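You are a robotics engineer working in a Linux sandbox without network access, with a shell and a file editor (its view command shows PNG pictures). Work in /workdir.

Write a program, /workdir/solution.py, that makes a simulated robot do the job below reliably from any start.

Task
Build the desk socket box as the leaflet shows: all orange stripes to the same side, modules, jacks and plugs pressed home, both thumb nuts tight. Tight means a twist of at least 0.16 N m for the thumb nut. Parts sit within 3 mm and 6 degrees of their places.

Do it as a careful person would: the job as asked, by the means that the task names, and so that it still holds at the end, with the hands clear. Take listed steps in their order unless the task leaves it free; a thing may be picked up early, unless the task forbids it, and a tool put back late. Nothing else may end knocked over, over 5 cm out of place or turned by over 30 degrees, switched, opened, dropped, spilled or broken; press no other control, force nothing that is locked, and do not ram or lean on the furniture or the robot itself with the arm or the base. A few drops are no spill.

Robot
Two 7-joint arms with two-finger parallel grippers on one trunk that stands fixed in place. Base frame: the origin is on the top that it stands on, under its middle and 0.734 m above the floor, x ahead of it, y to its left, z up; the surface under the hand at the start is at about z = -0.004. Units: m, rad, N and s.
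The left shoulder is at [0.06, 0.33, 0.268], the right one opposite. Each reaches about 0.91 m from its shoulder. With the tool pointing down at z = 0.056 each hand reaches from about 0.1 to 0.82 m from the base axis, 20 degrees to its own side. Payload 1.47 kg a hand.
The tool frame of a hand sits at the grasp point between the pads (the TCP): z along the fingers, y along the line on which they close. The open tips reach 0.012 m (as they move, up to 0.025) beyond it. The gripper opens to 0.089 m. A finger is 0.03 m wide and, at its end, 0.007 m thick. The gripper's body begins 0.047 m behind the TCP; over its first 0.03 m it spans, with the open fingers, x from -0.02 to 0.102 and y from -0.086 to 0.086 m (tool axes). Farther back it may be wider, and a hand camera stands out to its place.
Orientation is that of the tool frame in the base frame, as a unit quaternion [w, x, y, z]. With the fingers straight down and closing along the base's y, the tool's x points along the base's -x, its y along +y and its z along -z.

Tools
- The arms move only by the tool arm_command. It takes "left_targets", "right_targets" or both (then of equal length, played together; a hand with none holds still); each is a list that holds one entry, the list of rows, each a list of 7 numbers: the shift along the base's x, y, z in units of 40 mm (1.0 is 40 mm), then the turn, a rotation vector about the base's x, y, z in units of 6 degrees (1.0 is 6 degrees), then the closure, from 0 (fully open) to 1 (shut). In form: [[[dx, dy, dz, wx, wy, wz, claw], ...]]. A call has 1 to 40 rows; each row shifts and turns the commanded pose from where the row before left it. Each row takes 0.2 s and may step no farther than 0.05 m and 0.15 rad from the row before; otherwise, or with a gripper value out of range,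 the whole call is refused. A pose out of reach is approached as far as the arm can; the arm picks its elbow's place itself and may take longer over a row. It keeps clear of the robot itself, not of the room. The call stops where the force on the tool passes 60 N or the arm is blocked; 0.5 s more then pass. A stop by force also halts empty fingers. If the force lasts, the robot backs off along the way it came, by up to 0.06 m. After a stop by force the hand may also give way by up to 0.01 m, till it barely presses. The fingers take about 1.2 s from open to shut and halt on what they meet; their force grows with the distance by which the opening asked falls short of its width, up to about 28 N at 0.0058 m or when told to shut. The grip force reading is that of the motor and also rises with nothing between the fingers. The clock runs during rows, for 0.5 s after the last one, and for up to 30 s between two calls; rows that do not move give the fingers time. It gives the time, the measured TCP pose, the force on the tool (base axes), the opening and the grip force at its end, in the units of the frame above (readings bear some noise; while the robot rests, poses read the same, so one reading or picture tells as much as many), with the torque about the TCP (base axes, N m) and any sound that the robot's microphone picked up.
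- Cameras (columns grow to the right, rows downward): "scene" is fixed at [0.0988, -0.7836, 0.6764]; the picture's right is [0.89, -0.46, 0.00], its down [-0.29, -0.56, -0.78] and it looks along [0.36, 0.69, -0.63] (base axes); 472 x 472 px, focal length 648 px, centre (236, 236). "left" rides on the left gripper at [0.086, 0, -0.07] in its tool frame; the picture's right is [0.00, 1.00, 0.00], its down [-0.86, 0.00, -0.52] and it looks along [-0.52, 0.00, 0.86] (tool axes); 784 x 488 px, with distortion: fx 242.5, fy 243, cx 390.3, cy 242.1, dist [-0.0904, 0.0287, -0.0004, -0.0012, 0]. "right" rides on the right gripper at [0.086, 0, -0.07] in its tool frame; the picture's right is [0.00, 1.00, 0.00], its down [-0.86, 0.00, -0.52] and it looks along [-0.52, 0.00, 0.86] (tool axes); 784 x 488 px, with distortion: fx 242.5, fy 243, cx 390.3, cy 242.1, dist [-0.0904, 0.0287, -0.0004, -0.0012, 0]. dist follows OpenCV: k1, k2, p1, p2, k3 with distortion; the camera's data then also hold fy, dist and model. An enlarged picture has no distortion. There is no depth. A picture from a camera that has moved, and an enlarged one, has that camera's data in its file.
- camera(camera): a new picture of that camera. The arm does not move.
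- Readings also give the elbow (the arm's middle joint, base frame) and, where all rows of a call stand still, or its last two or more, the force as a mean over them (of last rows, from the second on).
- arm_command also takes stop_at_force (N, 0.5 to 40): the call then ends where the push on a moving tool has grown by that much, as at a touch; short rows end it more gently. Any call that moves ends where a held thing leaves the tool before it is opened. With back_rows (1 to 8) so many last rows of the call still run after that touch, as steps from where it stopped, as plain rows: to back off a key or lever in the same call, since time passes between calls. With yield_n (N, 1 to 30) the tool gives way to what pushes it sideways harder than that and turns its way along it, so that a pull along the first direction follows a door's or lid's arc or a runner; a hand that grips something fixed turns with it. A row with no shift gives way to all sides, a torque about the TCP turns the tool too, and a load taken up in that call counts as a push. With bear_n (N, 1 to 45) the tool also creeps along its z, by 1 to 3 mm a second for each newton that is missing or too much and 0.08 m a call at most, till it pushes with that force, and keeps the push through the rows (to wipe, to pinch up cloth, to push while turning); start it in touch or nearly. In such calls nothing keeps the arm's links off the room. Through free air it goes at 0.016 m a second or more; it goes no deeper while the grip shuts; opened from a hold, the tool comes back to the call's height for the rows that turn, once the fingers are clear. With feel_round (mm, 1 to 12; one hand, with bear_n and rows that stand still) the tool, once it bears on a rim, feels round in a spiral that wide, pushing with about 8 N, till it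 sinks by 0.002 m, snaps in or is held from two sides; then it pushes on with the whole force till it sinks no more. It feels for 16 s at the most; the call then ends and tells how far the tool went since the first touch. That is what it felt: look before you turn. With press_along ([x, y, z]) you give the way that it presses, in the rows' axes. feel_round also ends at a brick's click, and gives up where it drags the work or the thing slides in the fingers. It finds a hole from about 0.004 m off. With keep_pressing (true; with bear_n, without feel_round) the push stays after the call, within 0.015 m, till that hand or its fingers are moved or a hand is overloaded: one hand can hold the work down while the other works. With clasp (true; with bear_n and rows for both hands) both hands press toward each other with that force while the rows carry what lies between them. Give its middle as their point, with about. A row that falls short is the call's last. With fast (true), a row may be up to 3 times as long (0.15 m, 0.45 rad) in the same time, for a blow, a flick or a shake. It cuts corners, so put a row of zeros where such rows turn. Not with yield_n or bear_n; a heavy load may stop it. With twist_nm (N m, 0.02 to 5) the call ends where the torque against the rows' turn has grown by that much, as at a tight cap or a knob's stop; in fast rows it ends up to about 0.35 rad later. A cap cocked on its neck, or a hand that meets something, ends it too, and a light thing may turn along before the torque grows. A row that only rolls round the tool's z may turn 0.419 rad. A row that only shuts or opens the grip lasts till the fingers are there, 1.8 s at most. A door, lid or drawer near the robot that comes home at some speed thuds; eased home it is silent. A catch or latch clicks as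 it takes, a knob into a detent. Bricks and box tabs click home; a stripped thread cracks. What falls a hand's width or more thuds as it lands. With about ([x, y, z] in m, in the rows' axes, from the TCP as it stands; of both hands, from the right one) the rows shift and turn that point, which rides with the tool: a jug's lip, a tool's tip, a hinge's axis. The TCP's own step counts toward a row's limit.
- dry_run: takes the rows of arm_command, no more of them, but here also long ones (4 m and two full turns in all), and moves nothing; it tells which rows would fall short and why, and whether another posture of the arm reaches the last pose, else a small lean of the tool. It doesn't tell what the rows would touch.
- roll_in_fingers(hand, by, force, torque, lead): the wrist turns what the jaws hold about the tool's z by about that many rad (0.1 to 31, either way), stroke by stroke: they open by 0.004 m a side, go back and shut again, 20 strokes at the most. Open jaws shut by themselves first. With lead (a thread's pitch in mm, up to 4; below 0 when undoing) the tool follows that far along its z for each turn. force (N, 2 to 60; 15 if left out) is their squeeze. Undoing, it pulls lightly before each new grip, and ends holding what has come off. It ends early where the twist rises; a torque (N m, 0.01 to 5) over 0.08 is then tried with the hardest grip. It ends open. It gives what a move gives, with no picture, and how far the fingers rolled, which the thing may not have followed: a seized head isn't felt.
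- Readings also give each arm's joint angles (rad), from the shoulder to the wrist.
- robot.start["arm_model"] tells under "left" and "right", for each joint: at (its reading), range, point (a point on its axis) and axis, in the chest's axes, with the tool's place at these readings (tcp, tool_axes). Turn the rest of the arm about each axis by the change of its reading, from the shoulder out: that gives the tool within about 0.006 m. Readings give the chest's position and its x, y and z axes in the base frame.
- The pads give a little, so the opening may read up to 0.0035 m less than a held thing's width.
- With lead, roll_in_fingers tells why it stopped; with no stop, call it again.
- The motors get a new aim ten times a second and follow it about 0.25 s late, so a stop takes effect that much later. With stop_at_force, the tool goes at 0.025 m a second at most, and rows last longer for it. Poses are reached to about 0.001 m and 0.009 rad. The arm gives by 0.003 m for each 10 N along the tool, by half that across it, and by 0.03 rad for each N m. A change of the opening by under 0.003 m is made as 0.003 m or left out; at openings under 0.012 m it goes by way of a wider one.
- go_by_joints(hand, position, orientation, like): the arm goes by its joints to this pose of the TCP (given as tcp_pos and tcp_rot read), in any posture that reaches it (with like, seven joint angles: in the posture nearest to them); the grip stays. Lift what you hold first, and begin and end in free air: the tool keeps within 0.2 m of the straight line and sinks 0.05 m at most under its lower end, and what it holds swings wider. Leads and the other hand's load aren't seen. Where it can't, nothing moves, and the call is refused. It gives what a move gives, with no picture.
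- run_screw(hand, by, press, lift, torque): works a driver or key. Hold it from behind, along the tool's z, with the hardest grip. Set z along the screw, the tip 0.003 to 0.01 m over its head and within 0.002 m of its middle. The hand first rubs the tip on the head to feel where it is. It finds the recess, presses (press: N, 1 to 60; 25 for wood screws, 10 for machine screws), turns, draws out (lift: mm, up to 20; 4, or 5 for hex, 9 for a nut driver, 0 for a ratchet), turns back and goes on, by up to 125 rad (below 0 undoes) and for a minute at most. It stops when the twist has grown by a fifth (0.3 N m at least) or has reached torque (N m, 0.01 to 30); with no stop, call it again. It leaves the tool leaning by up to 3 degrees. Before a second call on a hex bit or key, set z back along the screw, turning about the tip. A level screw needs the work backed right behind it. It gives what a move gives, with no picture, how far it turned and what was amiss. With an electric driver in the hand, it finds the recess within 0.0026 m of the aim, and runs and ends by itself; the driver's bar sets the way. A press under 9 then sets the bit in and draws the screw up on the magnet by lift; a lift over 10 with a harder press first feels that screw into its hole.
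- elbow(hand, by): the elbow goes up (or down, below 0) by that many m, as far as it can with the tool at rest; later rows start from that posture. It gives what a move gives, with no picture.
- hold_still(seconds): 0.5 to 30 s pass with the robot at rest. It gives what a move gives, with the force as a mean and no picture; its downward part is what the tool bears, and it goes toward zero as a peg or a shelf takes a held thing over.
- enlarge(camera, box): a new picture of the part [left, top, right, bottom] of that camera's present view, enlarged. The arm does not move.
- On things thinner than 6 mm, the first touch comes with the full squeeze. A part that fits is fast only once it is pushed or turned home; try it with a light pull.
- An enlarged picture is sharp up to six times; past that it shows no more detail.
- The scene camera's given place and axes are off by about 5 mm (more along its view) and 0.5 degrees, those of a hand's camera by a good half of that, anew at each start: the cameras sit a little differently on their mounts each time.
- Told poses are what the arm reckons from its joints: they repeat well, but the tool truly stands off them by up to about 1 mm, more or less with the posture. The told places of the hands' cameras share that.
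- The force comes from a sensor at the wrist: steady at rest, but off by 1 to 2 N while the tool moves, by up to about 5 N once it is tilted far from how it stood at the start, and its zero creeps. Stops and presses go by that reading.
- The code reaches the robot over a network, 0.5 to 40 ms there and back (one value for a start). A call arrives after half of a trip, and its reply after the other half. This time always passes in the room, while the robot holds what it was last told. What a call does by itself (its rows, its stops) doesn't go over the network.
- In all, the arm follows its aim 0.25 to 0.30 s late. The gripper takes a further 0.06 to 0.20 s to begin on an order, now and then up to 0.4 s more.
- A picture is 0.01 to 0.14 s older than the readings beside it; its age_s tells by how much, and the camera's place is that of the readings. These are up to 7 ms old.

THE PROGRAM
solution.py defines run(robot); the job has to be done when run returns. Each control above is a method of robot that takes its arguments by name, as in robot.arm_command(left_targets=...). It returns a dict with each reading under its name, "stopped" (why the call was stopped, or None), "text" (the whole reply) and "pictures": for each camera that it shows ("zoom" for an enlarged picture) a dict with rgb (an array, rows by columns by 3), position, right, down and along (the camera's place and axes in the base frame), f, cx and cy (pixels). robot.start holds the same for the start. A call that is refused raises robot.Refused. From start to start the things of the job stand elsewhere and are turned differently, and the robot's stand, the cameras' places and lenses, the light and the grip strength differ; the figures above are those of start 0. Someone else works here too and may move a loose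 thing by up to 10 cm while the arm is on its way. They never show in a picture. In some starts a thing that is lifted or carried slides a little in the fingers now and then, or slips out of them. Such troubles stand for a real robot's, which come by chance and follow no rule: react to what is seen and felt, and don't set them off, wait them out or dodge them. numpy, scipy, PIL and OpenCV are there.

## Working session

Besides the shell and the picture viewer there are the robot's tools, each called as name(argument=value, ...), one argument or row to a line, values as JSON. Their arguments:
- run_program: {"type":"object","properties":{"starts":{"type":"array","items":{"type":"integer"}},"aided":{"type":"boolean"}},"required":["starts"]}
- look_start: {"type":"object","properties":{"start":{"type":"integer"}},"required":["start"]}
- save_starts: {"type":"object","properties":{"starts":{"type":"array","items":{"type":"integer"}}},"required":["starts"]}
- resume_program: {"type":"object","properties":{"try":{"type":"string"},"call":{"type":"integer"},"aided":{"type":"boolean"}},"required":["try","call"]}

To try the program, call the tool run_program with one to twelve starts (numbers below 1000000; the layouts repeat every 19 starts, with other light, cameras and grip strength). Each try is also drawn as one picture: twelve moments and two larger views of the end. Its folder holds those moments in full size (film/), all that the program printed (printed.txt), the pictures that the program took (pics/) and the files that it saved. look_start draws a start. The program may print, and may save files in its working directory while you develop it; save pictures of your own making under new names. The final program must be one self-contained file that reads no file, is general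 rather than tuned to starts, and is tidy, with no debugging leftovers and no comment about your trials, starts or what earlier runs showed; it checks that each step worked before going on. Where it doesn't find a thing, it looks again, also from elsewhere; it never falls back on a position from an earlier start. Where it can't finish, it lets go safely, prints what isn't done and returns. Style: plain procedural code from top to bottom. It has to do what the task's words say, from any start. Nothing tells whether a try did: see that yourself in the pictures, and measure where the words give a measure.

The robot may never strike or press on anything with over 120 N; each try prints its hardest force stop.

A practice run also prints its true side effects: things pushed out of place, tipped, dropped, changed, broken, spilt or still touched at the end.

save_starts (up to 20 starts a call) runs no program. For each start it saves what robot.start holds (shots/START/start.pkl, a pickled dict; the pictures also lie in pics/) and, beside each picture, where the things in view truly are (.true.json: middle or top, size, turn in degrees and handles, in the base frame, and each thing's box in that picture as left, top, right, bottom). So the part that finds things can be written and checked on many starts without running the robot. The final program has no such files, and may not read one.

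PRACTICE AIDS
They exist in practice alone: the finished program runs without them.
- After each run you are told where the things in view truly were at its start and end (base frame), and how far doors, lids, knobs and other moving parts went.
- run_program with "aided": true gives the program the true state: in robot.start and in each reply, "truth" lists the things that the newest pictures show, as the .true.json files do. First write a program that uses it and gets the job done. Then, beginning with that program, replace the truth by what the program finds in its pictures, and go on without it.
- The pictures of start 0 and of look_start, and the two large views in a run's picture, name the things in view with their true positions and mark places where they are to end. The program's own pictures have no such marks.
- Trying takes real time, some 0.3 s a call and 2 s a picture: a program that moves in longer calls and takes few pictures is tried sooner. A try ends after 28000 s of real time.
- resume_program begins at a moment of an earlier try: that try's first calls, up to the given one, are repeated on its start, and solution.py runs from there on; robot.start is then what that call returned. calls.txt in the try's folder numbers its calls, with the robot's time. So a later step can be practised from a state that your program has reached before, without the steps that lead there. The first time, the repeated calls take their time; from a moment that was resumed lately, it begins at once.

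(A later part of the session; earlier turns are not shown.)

```bash
cd /workdir && cat src/40_arm.py src/45_clear.py src/50_motion.py
```

```text
# ---------------------------------------------------------------- the arms

WIDEST = 0.0888
SOLVED = [0, 1, 3, 4, 5, 6]  # the third joint is left as it is; at zero it keeps the elbow up


def new_arm(start, hand):
    model = start["arm_model"][hand]
    chest = pose(np.transpose(start["chest axes"]), start["chest position"])
    axis, point = unit(np.array(model["axis"]) @ chest[:3, :3].T), apply(chest, np.array(model["point"]))
    twist = np.zeros((7, 4, 4))
    twist[:, :3, :3] = np.cross(np.eye(3), axis[:, None])
    twist[:, :3, 3] = np.cross(point, axis)
    bones = [(2, point[1], point[3], 0.085), (3, point[3], point[4], 0.06), (5, point[5], point[6], 0.06),
             (4, point[5] - 0.05 * axis[5], point[5] + 0.05 * axis[5], 0.06)]
    balls = [(link, a + (b - a) * s, radius) for link, a, b, radius in bones for s in np.linspace(0, 1, 6)]
    return Record(hand=hand, side=np.sign(point[0, 1]), at=np.array(model["at"]), range=np.array(model["range"]),
                  axis=axis, point=point, twist=twist, shoulder=point[1], balls=[np.array(v) for v in zip(*balls)],
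                  model_tool=chest @ pose(nearest_turn(np.transpose(model["tool_axes"])), model["tcp"]),
                  opening=WIDEST, held=None, failed=[])


def joint_frames(arm, q):
    """How each link has moved from the model's posture, for a batch of joint angles."""
    angle = (q - arm.at)[..., None, None]
    frames = np.eye(4) + np.sin(angle) * arm.twist + (1 - np.cos(angle)) * (arm.twist @ arm.twist)
    for i in range(1, 7):
        frames[:, i] = frames[:, i - 1] @ frames[:, i]
    return frames


def tools_at(arm, q):
    return joint_frames(arm, q)[:, -1] @ arm.model_tool


def joints_for(arm, targets, seed=None):
    """Joint angles for a batch of tool poses, and how far each stays from a limit; below zero is out of reach."""
    q = np.tile([0, 0.2, 0, 2.2, 0, 0.74, 0], (len(targets), 1))
    if seed is None:
        wrist = targets[:, :3, 3] - 0.25 * targets[:, :3, 2] - arm.shoulder
        q[:, 0] = np.arctan2(wrist[:, 1], wrist[:, 0]) * np.sign(arm.axis[0, 2])
        rest = tools_at(arm, q)[:, :3, :3].transpose(0, 2, 1) @ targets[:, :3, :3]
        roll = np.arctan2(rest[:, 1, 0] - rest[:, 0, 1], rest[:, 0, 0] + rest[:, 1, 1])
        q[:, 6] = roll * np.sign(arm.axis[6] @ arm.model_tool[:3, 2])
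    else:
        q[:] = seed
    live, miss, agility = np.arange(len(q)), np.ones(len(q)), np.zeros(len(q))
    for left in range(15, -1, -1):
        frames = joint_frames(arm, q[live])
        tool = frames[:, -1] @ arm.model_tool
        axes = (frames[..., :3, :3] @ arm.axis[..., None])[..., 0]
        points = (frames[..., :3, :3] @ arm.point[..., None])[..., 0] + frames[..., :3, 3]
        rates = np.concatenate([np.cross(axes, tool[:, None, :3, 3] - points), 0.3 * axes], 2)[:, SOLVED]
        twist = 0.5 * np.cross(tool[:, :3, :3], targets[live, :3, :3], axis=1).sum(2)
        error = np.hstack([targets[live, :3, 3] - tool[:, :3, 3], 0.3 * twist])
        size = np.linalg.norm(error, axis=1)
        normal = rates @ rates.transpose(0, 2, 1)
        q[np.ix_(live, SOLVED)] += np.linalg.solve(normal + (1e-4 + 0.1 * size)[:, None, None] * np.eye(6), rates @ error[..., None])[..., 0]
        done = (size < 0.2 * MM) | (size > 0.97 * miss[live]) & (left < 11) | (left == 0)
        miss[live], agility[live[done]] = size, np.sqrt(np.maximum(np.linalg.eigvalsh(normal[done])[:, 0], 0))
        live = live[~done]
        if not len(live):
            break
    if seed is None:
        q[:, 6] = wrap(q[:, 6])
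    slack = np.minimum(q - arm.range[:, 0], arm.range[:, 1] - q).min(1)
    return q, np.where(miss < 1 * MM, np.minimum(slack, 12 * agility), -1.0)
# ---------------------------------------------------------------- keeping clear

def tip_of(opening):
    """How far the finger tips reach beyond the TCP."""
    return np.sqrt(0.055 ** 2 - (opening / 2 - 0.00895) ** 2) - 0.03004


def hand_balls(opening):
    """Middles and radii of balls that cover a hand, in its tool frame."""
    tip, half = tip_of(opening) / MM, opening / 2 / MM
    side = [(x, half + 3.5, tip - z, 3.5) for x in np.linspace(-12.5, 12.5, 7) for z in (3.5, 8)]
    side += [(x, half + 6.5, tip - z, 6.5) for x in (-9.5, 0, 9.5) for z in (16.5, 24, 32, 40)]
    side += [(0, half + 12, tip - 47, 13), (0, half + 26, tip - 61, 15), (0, half / 2 + 30.5, tip / 2 - 76, 15)]
    side += [(2, 28, -71, 24), (0, 17, -105, 36), (-38, 10, -95, 20)]
    middle = [(2, 0, -71, 24), (88, 0, -78, 21), (66, 0, -95, 13), (46, 0, -108, 14), (0, 0, -140, 42), (0, 0, -175, 43)]
    balls = np.vstack([side, np.multiply(side, (1, -1, 1, 1)), middle]) * MM
    return balls[:, :3], balls[:, 3]


def hand_screens(opening):
    """Boxes of the fingers and the gripper's body, which hide things from its camera."""
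    tip, half = tip_of(opening), opening / 2
    side = np.array([[(-0.016, half, tip - 0.012), (0.016, half + 0.007, tip)],
                     [(-0.016, half, tip - 0.045), (0.016, half + 0.013, tip - 0.010)],
                     [(-0.016, half + 0.003, tip - 0.080), (0.016, half + 0.040, tip - 0.040)]])
    return np.vstack([side, np.sort(side * (1, -1, 1), 1), [[(-0.025, -0.055, -0.09), (0.027, 0.055, -0.046)]]])


def link_balls(arm, q):
    link, middle, radius = arm.balls
    frames = joint_frames(arm, q)[:, link]
    return np.einsum("nbij,bj->nbi", frames[..., :3, :3], middle) + frames[..., :3, 3], radius


def box_at(place, half):
    return np.array([np.subtract(place, half), np.add(place, half)])


def fixtures():
    """The robot's own mast and the feet of its arms: pose, box and the margin round it."""
    mast = pose(turn(-Y * 0.24), (0, 0, 0.1))
    feet = [(np.eye(4), box_at((0.052, y, -0.01), (0.087, 0.065, 0.01)), 3 * MM) for y in (-0.33, 0.33)]
    return feet + [(np.eye(4), box_at((0, 0, 0), (0.005, 0.005, 0.02)), 0.052), (mast, box_at((0, 0, 0.4), (0, 0, 0.4)), 0.035),
                   (np.eye(4), box_at((-0.02, 0, 0.088), (0.1, 0.027, 0.014)), 7 * MM)]


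def solids(cell, *ignore):
    """What stands on the desk, as pose, box and the margin round it."""
    found = fixtures() + [(np.eye(4), box_at(arm.shoulder * (1, 1, 0.5), (0, 0, 0.17)), 0.065) for arm in cell.arms]
    for thing in cell.things:
        if thing.pose is not None and thing not in ignore:
            found += [(thing.pose, box, 0.5 * MM if thing.seated else thing.margin) for box in thing.shape["boxes"]]
    return found


def backdrop(cell):
    """The leaflet's prop and the wall behind it; till the leaflet is found, wherever they might be."""
    leaflets = [cell.leaflet.pose]
    if cell.leaflet.pose is None:
        leaflets = [pose(turn(Z * (yaw - np.pi / 2))) @ pose(turn(-X * LEAFLET_LEAN), (0, 0.46, 0)) for yaw in (-0.25, 0.25)]
    props = [(t, box_at((0, 0.09, 0.15), (0.2 * len(leaflets), 0.08, 0.14)), 7 * MM) for t in leaflets]
    return props + [(t @ pose(turn(X * LEAFLET_LEAN)), box_at((0, 1.19, 0), (2, 1, 2)), 0.0) for t in leaflets]


def obstacles(cell, *ignore):
    return solids(cell, *ignore) + backdrop(cell)


def desk_top(cell, margin):
    return np.eye(4), box_at((0, 0, cell.desk - 1), (2, 2, 1)), margin


def arm_solids(arm, q):
    """The room that the robot keeps free round an arm."""
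    links, radii = link_balls(arm, q[None])
    hand = [(apply(tools_at(arm, q[None])[0], np.array([0.02, 0, z])), 0.1) for z in (-0.05, -0.15)]
    upper = [(middle, 0.13) for middle in links[0, :6:2]]
    return [(np.eye(4), box_at(middle, 0), radius + 0.04) for middle, radius in [*zip(links[0], radii), *hand, *upper]]


def other_of(cell, arm):
    return cell.arms[cell.arms[0] is arm]


def parking_spots(arm):
    return np.array([pose(turn(Z * yaw) @ DOWN, (0.22, 0.63 * arm.side, 0.3)) for yaw in np.arange(0, 360, 30) * DEG])


def parked_solids(arm):
    return arm_solids(arm, joints_for(arm, parking_spots(arm)[:1])[0][0])


def gaps(tools, middles, radii, boxes, most=0.02):
    """For a body of balls at each of a batch of poses, the least gap to the boxes, up to the most that matters."""
    balls = (tools[:, :3].transpose(1, 0, 2).reshape(-1, 4) @ np.vstack([middles.T, np.ones(len(middles))])).astype(np.float32)
    return ball_gaps(balls.reshape(3, len(tools), len(middles)), np.broadcast_to(radii, len(middles)).astype(np.float32), boxes, most)


def ball_gaps(balls, radii, boxes, most):
    least = np.full(balls.shape[1], most)
    lo, hi = (balls - radii).min(2), (balls + radii).max(2)
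    for t, box, margin in boxes:
        middle, half = apply(t, (box[0] + box[1]) / 2)[:, None], (box[1] - box[0])[:, None] / 2
        extent = np.abs(t[:3, :3]) @ half + margin + most
        near = ((lo < middle + extent) & (hi > middle - extent)).all(0)
        if near.any():
            local = t[:3, :3].T.astype(np.float32) @ (balls[:, near].reshape(3, -1) - middle.astype(np.float32))
            out = np.abs(local) - half.astype(np.float32)
            gap = np.sqrt((np.maximum(out, 0) ** 2).sum(0)) + np.minimum(out.max(0), 0)
            least[near] = np.minimum(least[near], (gap.reshape(-1, len(radii)) - radii).min(1) - margin)
    return least


def room_at(points, boxes, most=0.02):
    return ball_gaps(points.T[..., None], np.zeros(1), boxes, most)


def spread_over(poses, points):
    return points @ poses[:, :3, :3].transpose(0, 2, 1) + poses[:, None, :3, 3]


def hand_gaps(tools, opening, boxes, most=0.02):
    middles, radii = hand_balls(opening)
    return np.minimum(*[gaps(tools, middles[part], radii[part], boxes, most) for part in (radii < 0.01, radii > 0.01)])


def arm_gaps(arm, q, boxes):
    """The gaps of the wrist and the forearm's end; the rest of the arm can't meet anything."""
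    middles, radii = link_balls(arm, q)
    return ball_gaps(middles[:, 10:].transpose(2, 0, 1), radii[10:], boxes, 0.05)


def hull_points(shape):
    return np.vstack([corners(*box) for box in shape["boxes"]])


def bottom_of(shape, t):
    return apply(t, hull_points(shape))[:, 2].min()


def top_of(shape, t):
    return apply(t, hull_points(shape))[:, 2].max()


def load_gaps(tools, shape, in_hand, boxes):
    hull = np.vstack([list(itertools.product(*np.linspace(*box, 3).T)) for box in shape["boxes"]])
    return gaps(tools, apply(in_hand, hull), 0, boxes)
# ---------------------------------------------------------------- moving

DOWN = np.diag([-1.0, 1.0, -1.0])
BERTH = 0.016  # how far a travelling arm keeps off things
CLUTTER = 0.055  # how high a thing may stand that has been moved unseen


class Setback(Exception):
    """A step didn't go as planned."""


def note(cell, reply):
    """Takes over the readings of a reply, and what was heard."""
    for arm in cell.arms:
        read = {key[len(arm.hand) + 1:]: np.array(value) for key, value in reply.items() if key.startswith(arm.hand + "_")}
        arm.tool = pose(Rotation.from_quat(np.roll(read["tcp_rot"], -1)).as_matrix(), read["tcp_pos"])
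        arm.q, arm.force, arm.moment, arm.width = read["joint angles"], read["force"], read["moment"], float(read["gripper_width"])
    cell.heard += "".join(line for line in reply["text"].splitlines() if line.startswith("heard"))
    log(reply)  # dev
    for arm in cell.arms:
        if arm.held and arm.width < arm.grip_width - 6 * MM:
            part, arm.held = arm.held, None
            part.last_seen = arm.tool[:3, 3] * (1, 1, 0)
            raise Setback("the %s slipped out of the fingers" % part.name)
    return reply


def rows_through(start, poses, opening, stride, swing=0.145):
    """Rows for straight lines through the poses, in steps of at most a stride and a swing."""
    rows = []
    for a, b in zip([start, *poses], poses):
        shift, spin = b[:3, 3] - a[:3, 3], turn_between(a, b)
        count = int(max(np.linalg.norm(shift) / stride, np.linalg.norm(spin) / swing)) + 1
        rows += [[*(shift / count / 0.04), *(spin / count / (6 * DEG)), claw_for(opening)]] * count
    return [[float(v) for v in row] for row in rows]


def claw_for(opening):
    return float(np.clip(1 - opening / WIDEST, 0, 1))


def command(cell, arm, rows, **options):
    for first in range(0, len(rows), 40):
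        reply = note(cell, cell.robot.arm_command(**{arm.hand + "_targets": [rows[first:first + 40]]}, **options))
        if reply["stopped"]:
            break
    return reply


def stay(cell, arm, count, **options):
    return command(cell, arm, [[0.0] * 6 + [claw_for(arm.opening)]] * count, **options)


def nudge(cell, arm, shift, stride, **options):
    """Shifts the commanded pose, wherever a load has pushed the tool."""
    return command(cell, arm, rows_through(pose(), [pose(place=shift)], arm.opening, stride), **options)


def set_opening(cell, arm, opening):
    if abs(opening - arm.opening) > 1e-4:
        arm.opening = opening
        stay(cell, arm, 1)


def glide(cell, arm, *poses, stride=0.045, **options):
    return command(cell, arm, rows_through(arm.tool, poses, arm.opening, stride), **options)


def off_by(a, b):
    """A distance between two poses, in which a radian counts as ten centimetres."""
    return np.linalg.norm(a[:3, 3] - b[:3, 3]) + 0.1 * np.linalg.norm(turn_between(a, b))


def line(a, b, count):
    """Poses on the straight way from a to b."""
    spin = turn_between(a, b)
    return np.array([pose(turn(spin * s) @ a[:3, :3], a[:3, 3] * (1 - s) + b[:3, 3] * s) for s in np.linspace(0, 1, count)])


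def room_on(arm, tools, q, boxes, opening):
    """The least gap of the arm, the hand and its load at each of some poses."""
    gap = np.minimum(np.min([hand_gaps(tools, w, boxes) for w in {arm.width, opening}], 0), arm_gaps(arm, q, boxes))
    return np.minimum(gap, load_gaps(tools, arm.held.shape, arm.in_hand, boxes)) if arm.held else gap


def keeps_clear(arm, tools, q, boxes, opening):
    """Whether the arm and its load stay off everything on a way; near its ends, as far off as they are there."""
    gap = room_on(arm, tools, q, boxes, opening)
    gone = 0.1 * np.cumsum([0] + [off_by(a, b) for a, b in zip(tools, tools[1:])])
    return (gap >= np.minimum(BERTH, np.minimum(gap[0] + gone, gap[-1] + gone[-1] - gone) - 2 * MM)).all()


def swings_clear(arm, a, b, boxes, opening):
    """Whether the joints can turn evenly from one posture to another, with the tool near the straight line."""
    q = np.linspace(a, b, int(np.abs(b - a).max() / 0.04) + 2)
    tools = tools_at(arm, q)
    stray = tools[:, :3, 3] - np.linspace(tools[0, :3, 3], tools[-1, :3, 3], len(q))
    return np.linalg.norm(stray, axis=1).max() < 0.17 and stray[:, 2].min() > -0.04 and keeps_clear(arm, tools, q, boxes, opening)


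def lifts(arm, t, q, boxes, opening):
    """Poses straight over t that the arm gets to from there, and their joint angles."""
    tools = np.array([shifted(t, Z * height) for height in np.arange(0, 0.34, 0.015)])
    joints, slack = joints_for(arm, tools, q)
    gap = room_on(arm, tools, joints, boxes, opening)
    good = np.logical_and.accumulate((slack > min(0.03, max(slack[0] - 0.01, -0.5))) & (gap > min(0, gap[0] - 2 * MM)))
    return tools[good], joints[good]


def way(cell, arm, target, q, boxes, opening, floor):
    """The quickest clear way to the target: straight up, across by the joints from stop to stop, straight down."""
    places = [arm.shoulder * (1, 1, 0) + turn(Z * -arm.side * bearing) @ (radius, 0, height)
              for bearing in np.arange(-1.2, 1.6, 0.45) for radius in (0.33, 0.45) for height in (0.2, 0.37)]
    vias = joints_for(arm, np.array([pose(DOWN, place) for place in places]))[0]
    vias[:, 6] = (arm.q[6] + q[6]) / 2
    ups, downs = lifts(arm, arm.tool, arm.q, boxes, opening), lifts(arm, target, q, boxes, opening)
    stops, joints = (np.concatenate(lists) for lists in zip(ups, (tools_at(arm, vias), vias), downs))
    good = room_on(arm, stops, joints, [floor], opening) > BERTH - 4 * MM
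    good[len(ups[0]):][:len(vias)] = room_on(arm, tools_at(arm, vias), vias, boxes, opening) > BERTH
    times = np.zeros((len(stops) + 2,) * 2)
    times[:-2, :-2] = (1 + np.abs(joints[:, None] - joints).max(2) + 0.2 * cell.dice.random(len(stops))) * good * good[:, None]
    times[-2, :len(ups[0])] = 0.01 + 5 * (ups[0][:, 2, 3] - arm.tool[2, 3])
    times[len(stops) - len(downs[0]):-2, -1] = 0.01 + 5 * (downs[0][:, 2, 3] - target[2, 3])
    checked = set()
    for _ in range(400):
        before, path = dijkstra(times, indices=len(stops), return_predecessors=True)[1], [len(stops) + 1]
        while path[0] >= 0:
            path.insert(0, before[path[0]])
        path = path[2:-1]
        if not path:
            break
        for a, b in zip(path, path[1:]):
            if (a, b) not in checked and not swings_clear(arm, joints[a], joints[b], boxes + [floor], opening):
                times[np.ix_(*[np.nonzero(np.linalg.norm(stops[:, :3, 3] - stops[i, :3, 3], axis=1) < 0.02)[0] for i in (a, b)])] = 0
                break
            checked.add((a, b))
        else:
            return stops[path], joints[path]
    arm.failed.append(target)
    raise Setback("found no clear way for the %s arm" % arm.hand)


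def by_joints(cell, arm, target, q):
    """Goes to a posture by the joints; where the robot refuses that, by rows along the same way if those get there."""
    quaternion = np.roll(Rotation.from_matrix(target[:3, :3]).as_quat(), 1)
    try:
        return note(cell, cell.robot.go_by_joints(hand=arm.hand, position=target[:3, 3].tolist(), orientation=quaternion.tolist(), like=q.tolist()))
    except cell.robot.Refused:
        rows = rows_through(arm.tool, [*tools_at(arm, np.linspace(arm.q, q, 8)[1:-1]), target], arm.opening, 0.045)
        trial = cell.robot.dry_run(**{arm.hand + "_targets": [rows[:40]]})
        log("refused", arm.hand, "from", arm.tool[:3, 3], arm.q, "to", target[:3, 3], q, traceback.format_exc().split("\n")[-2], trial["text"][-150:])  # dev
        return trial if "would fall short" in trial["text"] else command(cell, arm, rows)


def arrived(arm, reply, target, within=6 * MM):
    if reply["stopped"] or off_by(arm.tool, target) > within:
        arm.failed.append(target)
        raise Setback("the %s arm didn't arrive: %s" % (arm.hand, reply["stopped"]))


def travel(cell, arm, target, opening=None):
    """Takes the tool to a pose in free air, and then sets the opening of empty fingers."""
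    q, slack = joints_for(arm, target[None])
    if slack[0] < 0:
        raise Setback("a pose is out of the %s arm's reach" % arm.hand)
    opening = arm.opening if opening is None else opening
    width, other = arm.width if arm.held else opening, other_of(cell, arm)
    boxes, floor = obstacles(cell) + arm_solids(other, other.q) + [desk_top(cell, 0)], desk_top(cell, CLUTTER)
    far = bool(np.linalg.norm(arm.tool[:2, 3] - target[:2, 3]) > 0.03)
    straight = line(arm.tool, target, 16), np.linspace(arm.q, q[0], 16)
    if np.abs(q[0] - arm.q).max() > 0.5 or far and room_on(arm, *straight, [floor], width).min() < 0 or not keeps_clear(arm, *straight, boxes, width):
        stops, joints = way(cell, arm, target, q[0], boxes, width, floor)
        if stops[0][2, 3] > arm.tool[2, 3] + 4 * MM:
            arrived(arm, glide(cell, arm, stops[0]), stops[0])
        for stop, angles in zip(stops[1:], joints[1:]):
            arrived(arm, by_joints(cell, arm, stop, angles), stop)
        log("travel", arm.hand, len(stops), "level", stops[-1][2, 3], "planned", joints[-1], "off", np.abs(arm.q - joints[-1]).max())  # dev
    if off_by(arm.tool, target) > 1 * MM or opening != arm.opening:
        arm.opening = opening
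        arrived(arm, glide(cell, arm, target), target)
```

```bash
cd /workdir && cat src/55_look.py src/70_plan.py
```

```text
# ---------------------------------------------------------------- the hand cameras

def enlarged(cell, arm, box):
    picture = cell.robot.enlarge(camera=arm.hand, box=[int(round(v)) for v in box])["pictures"]["zoom"]
    tool = camera_pose(picture) @ inverse(arm.told_camera)
    view = make_view(picture, tool @ arm.camera)
    view.update(arm=arm, tool=tool, width=arm.width)
    keep(cell, arm, picture, view)  # dev
    return view


def view_of(cell, arm, points):
    """An enlarged picture that shows these points, as far as the camera sees them."""
    lens = arm.lens
    seen = apply(inverse(arm.tool @ arm.camera), points)
    seen[:, 2] = np.maximum(seen[:, 2], 0.5 * np.linalg.norm(seen[:, :2], axis=1))
    matrix = np.array([[lens["f"], 0, lens["cx"]], [0, lens["fy"], lens["cy"]], [0, 0, 1]], float)
    pixels = cv2.projectPoints(seen, np.zeros(3), np.zeros(3), matrix, np.array(lens["dist"], float))[0][:, 0]
    size = np.array(lens["rgb"].shape[1::-1])
    lo, hi = np.clip([pixels.min(0), pixels.max(0)], 0, size)
    half = size / 2 * np.clip(((hi - lo) / size).max(), 1 / 6, 0.75)
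    middle = np.clip((lo + hi) / 2, half, size - half)
    return enlarged(cell, arm, [*(middle - half), *(middle + half)])


def finger_shape(opening):
    """The edges of the finger tips that a hand's own camera sees."""
    tip, dark, edges = tip_of(opening) / MM, contrast("black", "desk"), []
    for s in (-1, 1):
        y = s * opening / 2 / MM
        edges += [edge((-11, y - 0.1 * s, tip - 1.2), (11, y - 0.1 * s, tip - 1.2), -s * Y, Z, dark, 0, True),
                  edge((-14.1, y - 0.1 * s, tip - 4), (-14.1, y - 0.1 * s, tip - 34), -s * Y, -X, dark, 0, True),
                  edge((16, y + 7 * s, tip - 5), (16, y + 7 * s, tip - 18), X, s * Y, dark, 0, True),
                  edge((15.1, y + 2.6 * s, tip - 1), (15.1, y + 6.2 * s, tip - 1), X, Z, dark, 0, True, 3)]
    return dict(edges=edge_table(edges), boxes=np.zeros((0, 2, 3)), spacing=2 * MM)


def calibrate(cell, arm):
    """Finds how the camera truly sits on the hand, from pictures of the fingers."""
    views, shapes = [], []
    for opening in (0.027, 0.058, 0.085):
        set_opening(cell, arm, opening)
        shapes.append(finger_shape(arm.width))
        tips = box_at((0, 0, tip_of(arm.width) - 0.017), (0.022, arm.width / 2 + 0.013, 0.023))
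        views.append(view_of(cell, arm, apply(arm.tool, corners(*tips))))
        views[-1]["camera"] = arm.told_camera
    t, origin = np.eye(4), np.zeros(3)
    for span in ((5, 5, 5, 0, 0, 0), (2, 2, 2, 10, 10, 10)):
        t, _ = search_pose(views[1], shapes[1], t, origin, np.array(span) * MM, 2 * MM, 4000)
    t, share = polish_pose(views, shapes, t, origin, np.array([4, 4, 4, 8, 8, 8]) * MM, np.eye(4), 2 * MM, np.array([1, 0.7, 0.5, 0.3, 0.2]) * MM)
    log("calibrated", arm.hand, t[:3, 3] / MM, turn_between(np.eye(4), t) / DEG, share)  # dev
    if share < 0.7:
        travel(cell, arm, cell.dice.choice(parking_spots(arm)))
        raise Setback("can't make out the %s fingers" % arm.hand)
    arm.camera = inverse(t) @ arm.told_camera


def new_cell(robot):
    start = robot.start
    cell = Record(robot=robot, arms=[new_arm(start, hand) for hand in ("left", "right")], desk=-0.004, heard="", reserved=[],
                  dice=np.random.default_rng(0), housing=new_thing("housing", 0.3 * MM),
                  leaflet=new_thing("leaflet", 9 * MM), stand=new_thing("stand", 2 * MM))
    cell.parts = [new_thing(name, 2.5 * MM) for step in STEPS for name, _ in step]
    cell.things = [cell.housing, cell.leaflet, cell.stand, *cell.parts]
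    note(cell, start)
    for arm in cell.arms:
        arm.lens = start["pictures"][arm.hand]
        arm.camera = arm.told_camera = inverse(arm.tool) @ camera_pose(arm.lens)
    return cell


def strain(slack, gap):
    """What it costs to come near a joint's limit or an obstacle; without end beyond them."""
    cost = 3 * np.clip(1 - slack / 0.45, 0, None) ** 2 + 3 * np.clip(1 - gap / (8 * MM), 0, None) ** 2
    return np.where((slack > 0.06) & (gap > 0), cost, np.inf)


def misgiving(arm, tools):
    """What it costs to try poses like those at which the arm has failed."""
    apart = [np.linalg.norm(tools[:, :2, 3] - t[:2, 3], axis=1) / 0.06 + np.linalg.norm(tools[:, :3, :3] - t[:3, :3], axis=(1, 2)) / 0.4
             for t in arm.failed]
    return sum(4 * np.exp(-distance ** 2) for distance in apart)


def effort(arm, q):
    return 0.15 * np.abs(q - arm.q).max(-1)


def vantages(cell, middle, distance, arms):
    """Arms and tool poses for a look at a point from above, the best first."""
    yaws, slants = np.arange(0, 360, 20) * DEG, np.array([(0, 13), (0, 30), (-25, 25), (-40, 30)]) * DEG
    axes = np.array([turn(Z * yaw) @ DOWN @ turn(Y * lean) for yaw in yaws for lean, _ in slants])
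    lean, off = np.tile(slants, (len(yaws), 1)).T
    eyes = middle - distance * (np.cos(off)[:, None] * axes[:, :, 2] - np.sin(off)[:, None] * axes[:, :, 0])
    found = []
    for arm in arms:
        boxes = obstacles(cell) + parked_solids(other_of(cell, arm))
        tools = np.array([pose(r, eye - r @ arm.camera[:3, 3]) for r, eye in zip(axes, eyes)])
        q, slack = joints_for(arm, tools)
        gap = np.minimum(hand_gaps(tools, arm.width, boxes, 0.05), arm_gaps(arm, q, boxes)) - 0.03
        cost = strain(slack, gap) + effort(arm, q) + misgiving(arm, tools) + off - lean
        found += [(c, arm, tool) for c, tool in zip(cost, tools) if np.isfinite(c)]
    return [(arm, tool) for _, arm, tool in sorted(found, key=lambda f: f[0])]


def park(cell, arm):
    """Takes an arm out of the other's way."""
    spots = parking_spots(arm)
    if np.linalg.norm(arm.tool[:3, 3] - spots[0, :3, 3]) > 0.02:
        q, slack = joints_for(arm, spots)
        travel(cell, arm, spots[np.argmin(strain(slack, 1) + effort(arm, q))])


def reach(cell, arm, target, opening=None):
    park(cell, other_of(cell, arm))
    travel(cell, arm, target, opening)


def go_and_look(cell, middle, distance):
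    """Takes a camera over a point, by chance in one of the better ways, and gives its arm."""
    choices = vantages(cell, middle, distance, [arm for arm in cell.arms if not arm.held])[:6]
    for i in np.argsort(np.arange(len(choices)) + 6 * cell.dice.random(len(choices)))[:3]:
        try:
            reach(cell, *choices[i])
            return choices[i][0]
        except Setback as setback:
            log(setback)  # dev
            continue
    raise Setback("found no place to look from")
# ---------------------------------------------------------------- choosing grasps

SPARE = 0.012  # how much wider than a part the fingers come down on it
RELAY = 2.0  # the cost of putting a part down to take it anew


def grasps_across(part, closing, box):
    """Poses of the tool that close along an axis on a box of a part, each with its width, its flaws and its direction."""
    width, face = np.abs(closing) @ (box[1] - box[0]), box * (1 - np.abs(closing))
    cover, area = grid(*face, np.ptp(face, axis=0).max() / 16) - face.mean(0), np.prod(box[1] - box[0]) / width
    first, sideways = X if closing[2] else -Z, np.linspace(-10, 10, 9 if part.name == "thumb nut" else 5) * MM
    for angle in np.arange(0, 360, 5) * DEG:
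        axes = turn(closing * angle) @ np.column_stack([np.cross(closing, first), closing, first])
        points = cover @ axes
        shifts, depths = (v.ravel() for v in np.meshgrid(sideways, points[:, 2].min() + np.r_[4:13:1.5, 14:30:3] * MM))
        held = (np.abs(points[:, 0] - shifts[:, None]) < 0.014) & (np.abs(points[:, 2] - depths[:, None] + 0.019) < 0.018)
        share = held / np.maximum(held.sum(1, keepdims=True), 1)
        middles = share @ points
        leverage = np.sqrt(np.maximum(share @ (points ** 2).sum(1) - (middles ** 2).sum(1), 1e-12))
        aside = np.linalg.norm((middles @ axes.T + face.mean(0) - part.shape["middle"])[:, :2], axis=1)
        flaws = (3 * MM / leverage) ** 2 + 20e-6 / (held.mean(1) * area + 1e-9) + (aside / 0.012) ** 2 + (shifts / 0.025) ** 2 + (depths / 0.06) ** 2
        places = np.column_stack([shifts, 0 * shifts, depths - tip_of(width)]) @ axes.T + face.mean(0) + np.abs(closing) * box.mean(0)
        yield [(pose(axes, place), width, flaw) for place, flaw in zip(places, flaws) if flaw < 3]


def grasps_of(part):
    """Many poses of the tool on a part; those of a group differ only by a shift."""
    if part.kind.grasps is None:
        box = part.shape["boxes"][part.kind.grip]
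        ways_to_close = [(X, box), (Y, box)]
        if part.name == "thumb nut":
            ways_to_close = [(Y, np.array([(-3.2, -12.1, 6), (3.2, 12.1, 14)]) * MM)]
        if part.name in JACKS:
            ways_to_close.append((Z, np.array([part.shape["boxes"][0, 0], (*part.shape["boxes"][0, 1, :2], box[1, 2])])))
        groups = [group for closing, box in ways_to_close for sign in (-1, 1) for group in grasps_across(part, sign * closing, box)]
        found = [(*grasp, i) for i, group in enumerate(groups) for grasp in group]
        part.kind.grasps = Record(**dict(zip(("poses", "widths", "flaws", "groups"), map(np.array, zip(*found)))))
    return part.kind.grasps


def some_of(grasps, chosen):
    return Record(**{key: values[chosen] for key, values in vars(grasps).items()})


def alike(part, t):
    """The poses in which a part looks the same as in t."""
    return np.array([t @ pose(turn(Z * 2 * np.pi * i / part.kind.turns)) for i in range(part.kind.turns)])


def heights(tools, widths):
    """How high the lowest point of the shut hand is at each pose."""
    lowest = np.zeros(len(tools))
    for width in np.unique(widths):
        middles, radii = hand_balls(width)
        same = widths == width
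        lowest[same] = (tools[same, 2, :3] @ middles.T - radii - 2 * MM * (radii > 0.01)).min(1) + tools[same, 2, 3]
    return lowest - 2.2 * MM * np.abs(2 * tools[:, 2, 0] * tools[:, 2, 2])


def hold_costs(cell, part, poses, grasps, spare=SPARE, ease=8 * MM):
    """What it costs each arm to hold a part at each of some poses by each grasp; without end where it can't."""
    costs = np.full((len(poses), 2, len(grasps.poses)), np.inf)
    upward = np.einsum("ni,gij->ngj", poses[:, 2, :3], grasps.poses[:, :3, :3])
    n, g = np.nonzero((upward[..., 2] < -0.05) & (np.abs(upward[..., 1]) < 0.3))
    above = heights(poses[n] @ grasps.poses[g], grasps.widths[g]) > cell.desk + 2.5 * MM
    n, g = n[above], g[above]
    tools, gap = poses[n] @ grasps.poses[g], np.zeros(len(n))
    boxes = obstacles(cell, part)
    tall = [box for box in boxes if apply(box[0], box[1][1])[2] > 0.09]
    for width in np.unique(grasps.widths[g]):
        same = grasps.widths[g] == width
        checks = ((0, width, boxes), (0, width + spare, boxes), (0.04, width + spare, tall), (0.085, width + spare, tall))
        gap[same] = np.min([hand_gaps(shifted(tools[same], Z * rise), opening, some, ease) for rise, opening, some in checks], 0)
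    n, g, tools, gap = (v[gap > 0] for v in (n, g, tools, gap))
    if len(n):
        _, first, group = np.unique(n * 10 ** 6 + grasps.groups[g], return_index=True, return_inverse=True)
        for side, arm in enumerate(cell.arms):
            q, slack = joints_for(arm, tools[first])
            lifted, slack_lifted = joints_for(arm, shifted(tools[first], Z * 0.085), q)
            other = parked_solids(other_of(cell, arm))
            apart = np.min([arm_gaps(arm, q, boxes + other + [desk_top(cell, 0)]), arm_gaps(arm, lifted, tall + other),
                            *[hand_gaps(shifted(tools[first], Z * rise), WIDEST, other, 0.05) for rise in (0, 0.1)]], 0)
            room = np.minimum(gap * 8 * MM / ease, apart[group] - 5 * MM)
            lean = np.arccos(np.clip(-tools[:, 2, 2], -1, 1))
            costs[n, side, g] = strain(np.minimum(slack, slack_lifted)[group], room) + lean ** 2 + (1 - apart[group] / 0.05) + misgiving(arm, tools)
    return costs


def free_spots(cell, part, count):
    """Poses by chance in which a part could rest in the open, well within the desk."""
    places = grid((0.13, -0.47, 0), (0.52, 0.37, 0), 0.015) + Z * (cell.desk + 0.01)
    size = np.linalg.norm(part.shape["hi"] - part.shape["lo"]) / 2
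    room = room_at(places, obstacles(cell, part) + cell.reserved, size + 0.06) - size
    chance = np.clip(room - 0.012, 1e-6, None) ** 3
    rests = part.shape["rests"]
    likely = np.array([1 + 6 * (t[2, 2] > 0.99) + 6 * (abs(t[2, :3] @ part.kind.lies) > 0.9) for t in rests])
    picks = zip(cell.dice.choice(places, count, p=chance / chance.sum()), cell.dice.choice(len(rests), count, p=likely / likely.sum()))
    spots = []
    for place, i in picks:
        t = pose(turn(Z * cell.dice.uniform(0, 2 * np.pi))) @ rests[i]
        spots.append(shifted(t, (place - apply(t, part.shape["middle"])) * (1, 1, 0) + Z * cell.desk))
    return np.array(spots)


def seat_costs(cell, part, seats, grasps):
    """The costs of bringing a part to each of the seats; an upright hand, or else one with its camera on top, sees them best."""
    camera_side = grasps.poses[:, 2, 0]
    slant = np.where(camera_side > 0, 2.5, 12) * camera_side ** 2 + 1.5 * np.abs(camera_side)
    costs = hold_costs(cell, part, shifted(seats, Z * part.kind.proud), grasps, 6 * MM, 3 * MM)
    if part.name == "thumb nut":  # an upright hand turns it on through the next two of its like poses
        slant = np.where(np.abs(camera_side) < 1e-4, 0, np.inf)
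        costs = np.max([np.roll(costs, i, 0) for i in range(3)], 0)
    return costs + slant + grasps.flaws


def plan_move(cell, part, seats):
    """The next move of a part on its best way to one of the seats, at once or by a spot on the desk; without seats, its best grasp."""
    grasps, starts = grasps_of(part), alike(part, part.pose)
    here = hold_costs(cell, part, starts, grasps) + grasps.flaws
    goals, there = (seats, seat_costs(cell, part, seats, grasps)) if len(seats) else (starts, here)
    onward = there
    if len(seats) and (here.min(0) + there.min(0)).min() > RELAY + there.min() + 1.0:
        fits = [heights(t @ grasps.poses, grasps.widths) > 3 * MM for t in part.shape["rests"]]
        order = np.argsort(grasps.flaws + np.minimum(here.min((0, 1)), 9) + np.minimum(there.min((0, 1)), 9))
        marks = np.column_stack([grasps.groups, *fits, np.isfinite(here).any((0, 1)), np.isfinite(there).any((0, 1))])
        few = order[np.unique(marks[order], axis=0, return_index=True)[1]]
        grasps, here, there = some_of(grasps, few), here[..., few], there[..., few]
        spots = free_spots(cell, part, 150)
        costs, onward = hold_costs(cell, part, spots, grasps), there
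        for _ in range(3):
            from_spots = (costs + grasps.flaws + onward.min(0)).min((1, 2))
            onward = np.vstack([there, costs + RELAY + from_spots[:, None, None]])
        goals = np.vstack([seats, spots])
    total = here.min(0) + onward.min(0)
    side, g = np.unravel_index(np.argmin(total), total.shape)
    log("plan", part.name, total[side, g], "direct", (here.min(0) + there.min(0)).min(), "here", here.min(), "there", there.min())  # dev
    if np.isinf(total[side, g]):
        raise Setback("found no way to carry the %s" % part.name)
    goal = np.argmin(onward[:, side, g])
    return Record(arm=cell.arms[side], start=starts[np.argmin(here[:, side, g])], grasp=grasps.poses[g], width=grasps.widths[g],
                  goal=goals[goal], seat=goal if goal < len(seats) else None)


def spot_for_load(cell, arm):
    """Where the held part is best put down as it sits in the fingers; if need be, it is let go a little over the desk."""
    grasp = Record(poses=inverse(arm.in_hand)[None], widths=np.array([arm.width]), groups=np.zeros(1, int))
    spots = free_spots(cell, arm.held, 600)
    costs = np.min([hold_costs(cell, arm.held, shifted(spots, Z * lift), grasp)[:, cell.arms.index(arm), 0] + 600 * lift
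                    for lift in (0, 5 * MM, 15 * MM)], 0)
    if np.isinf(costs.min()):
        raise Setback("found no place to put the %s down" % arm.held.name)
    return spots[np.argmin(costs + 2 * np.linalg.norm(spots[:, :3, 3] - arm.tool[:3, 3], axis=1))]
```

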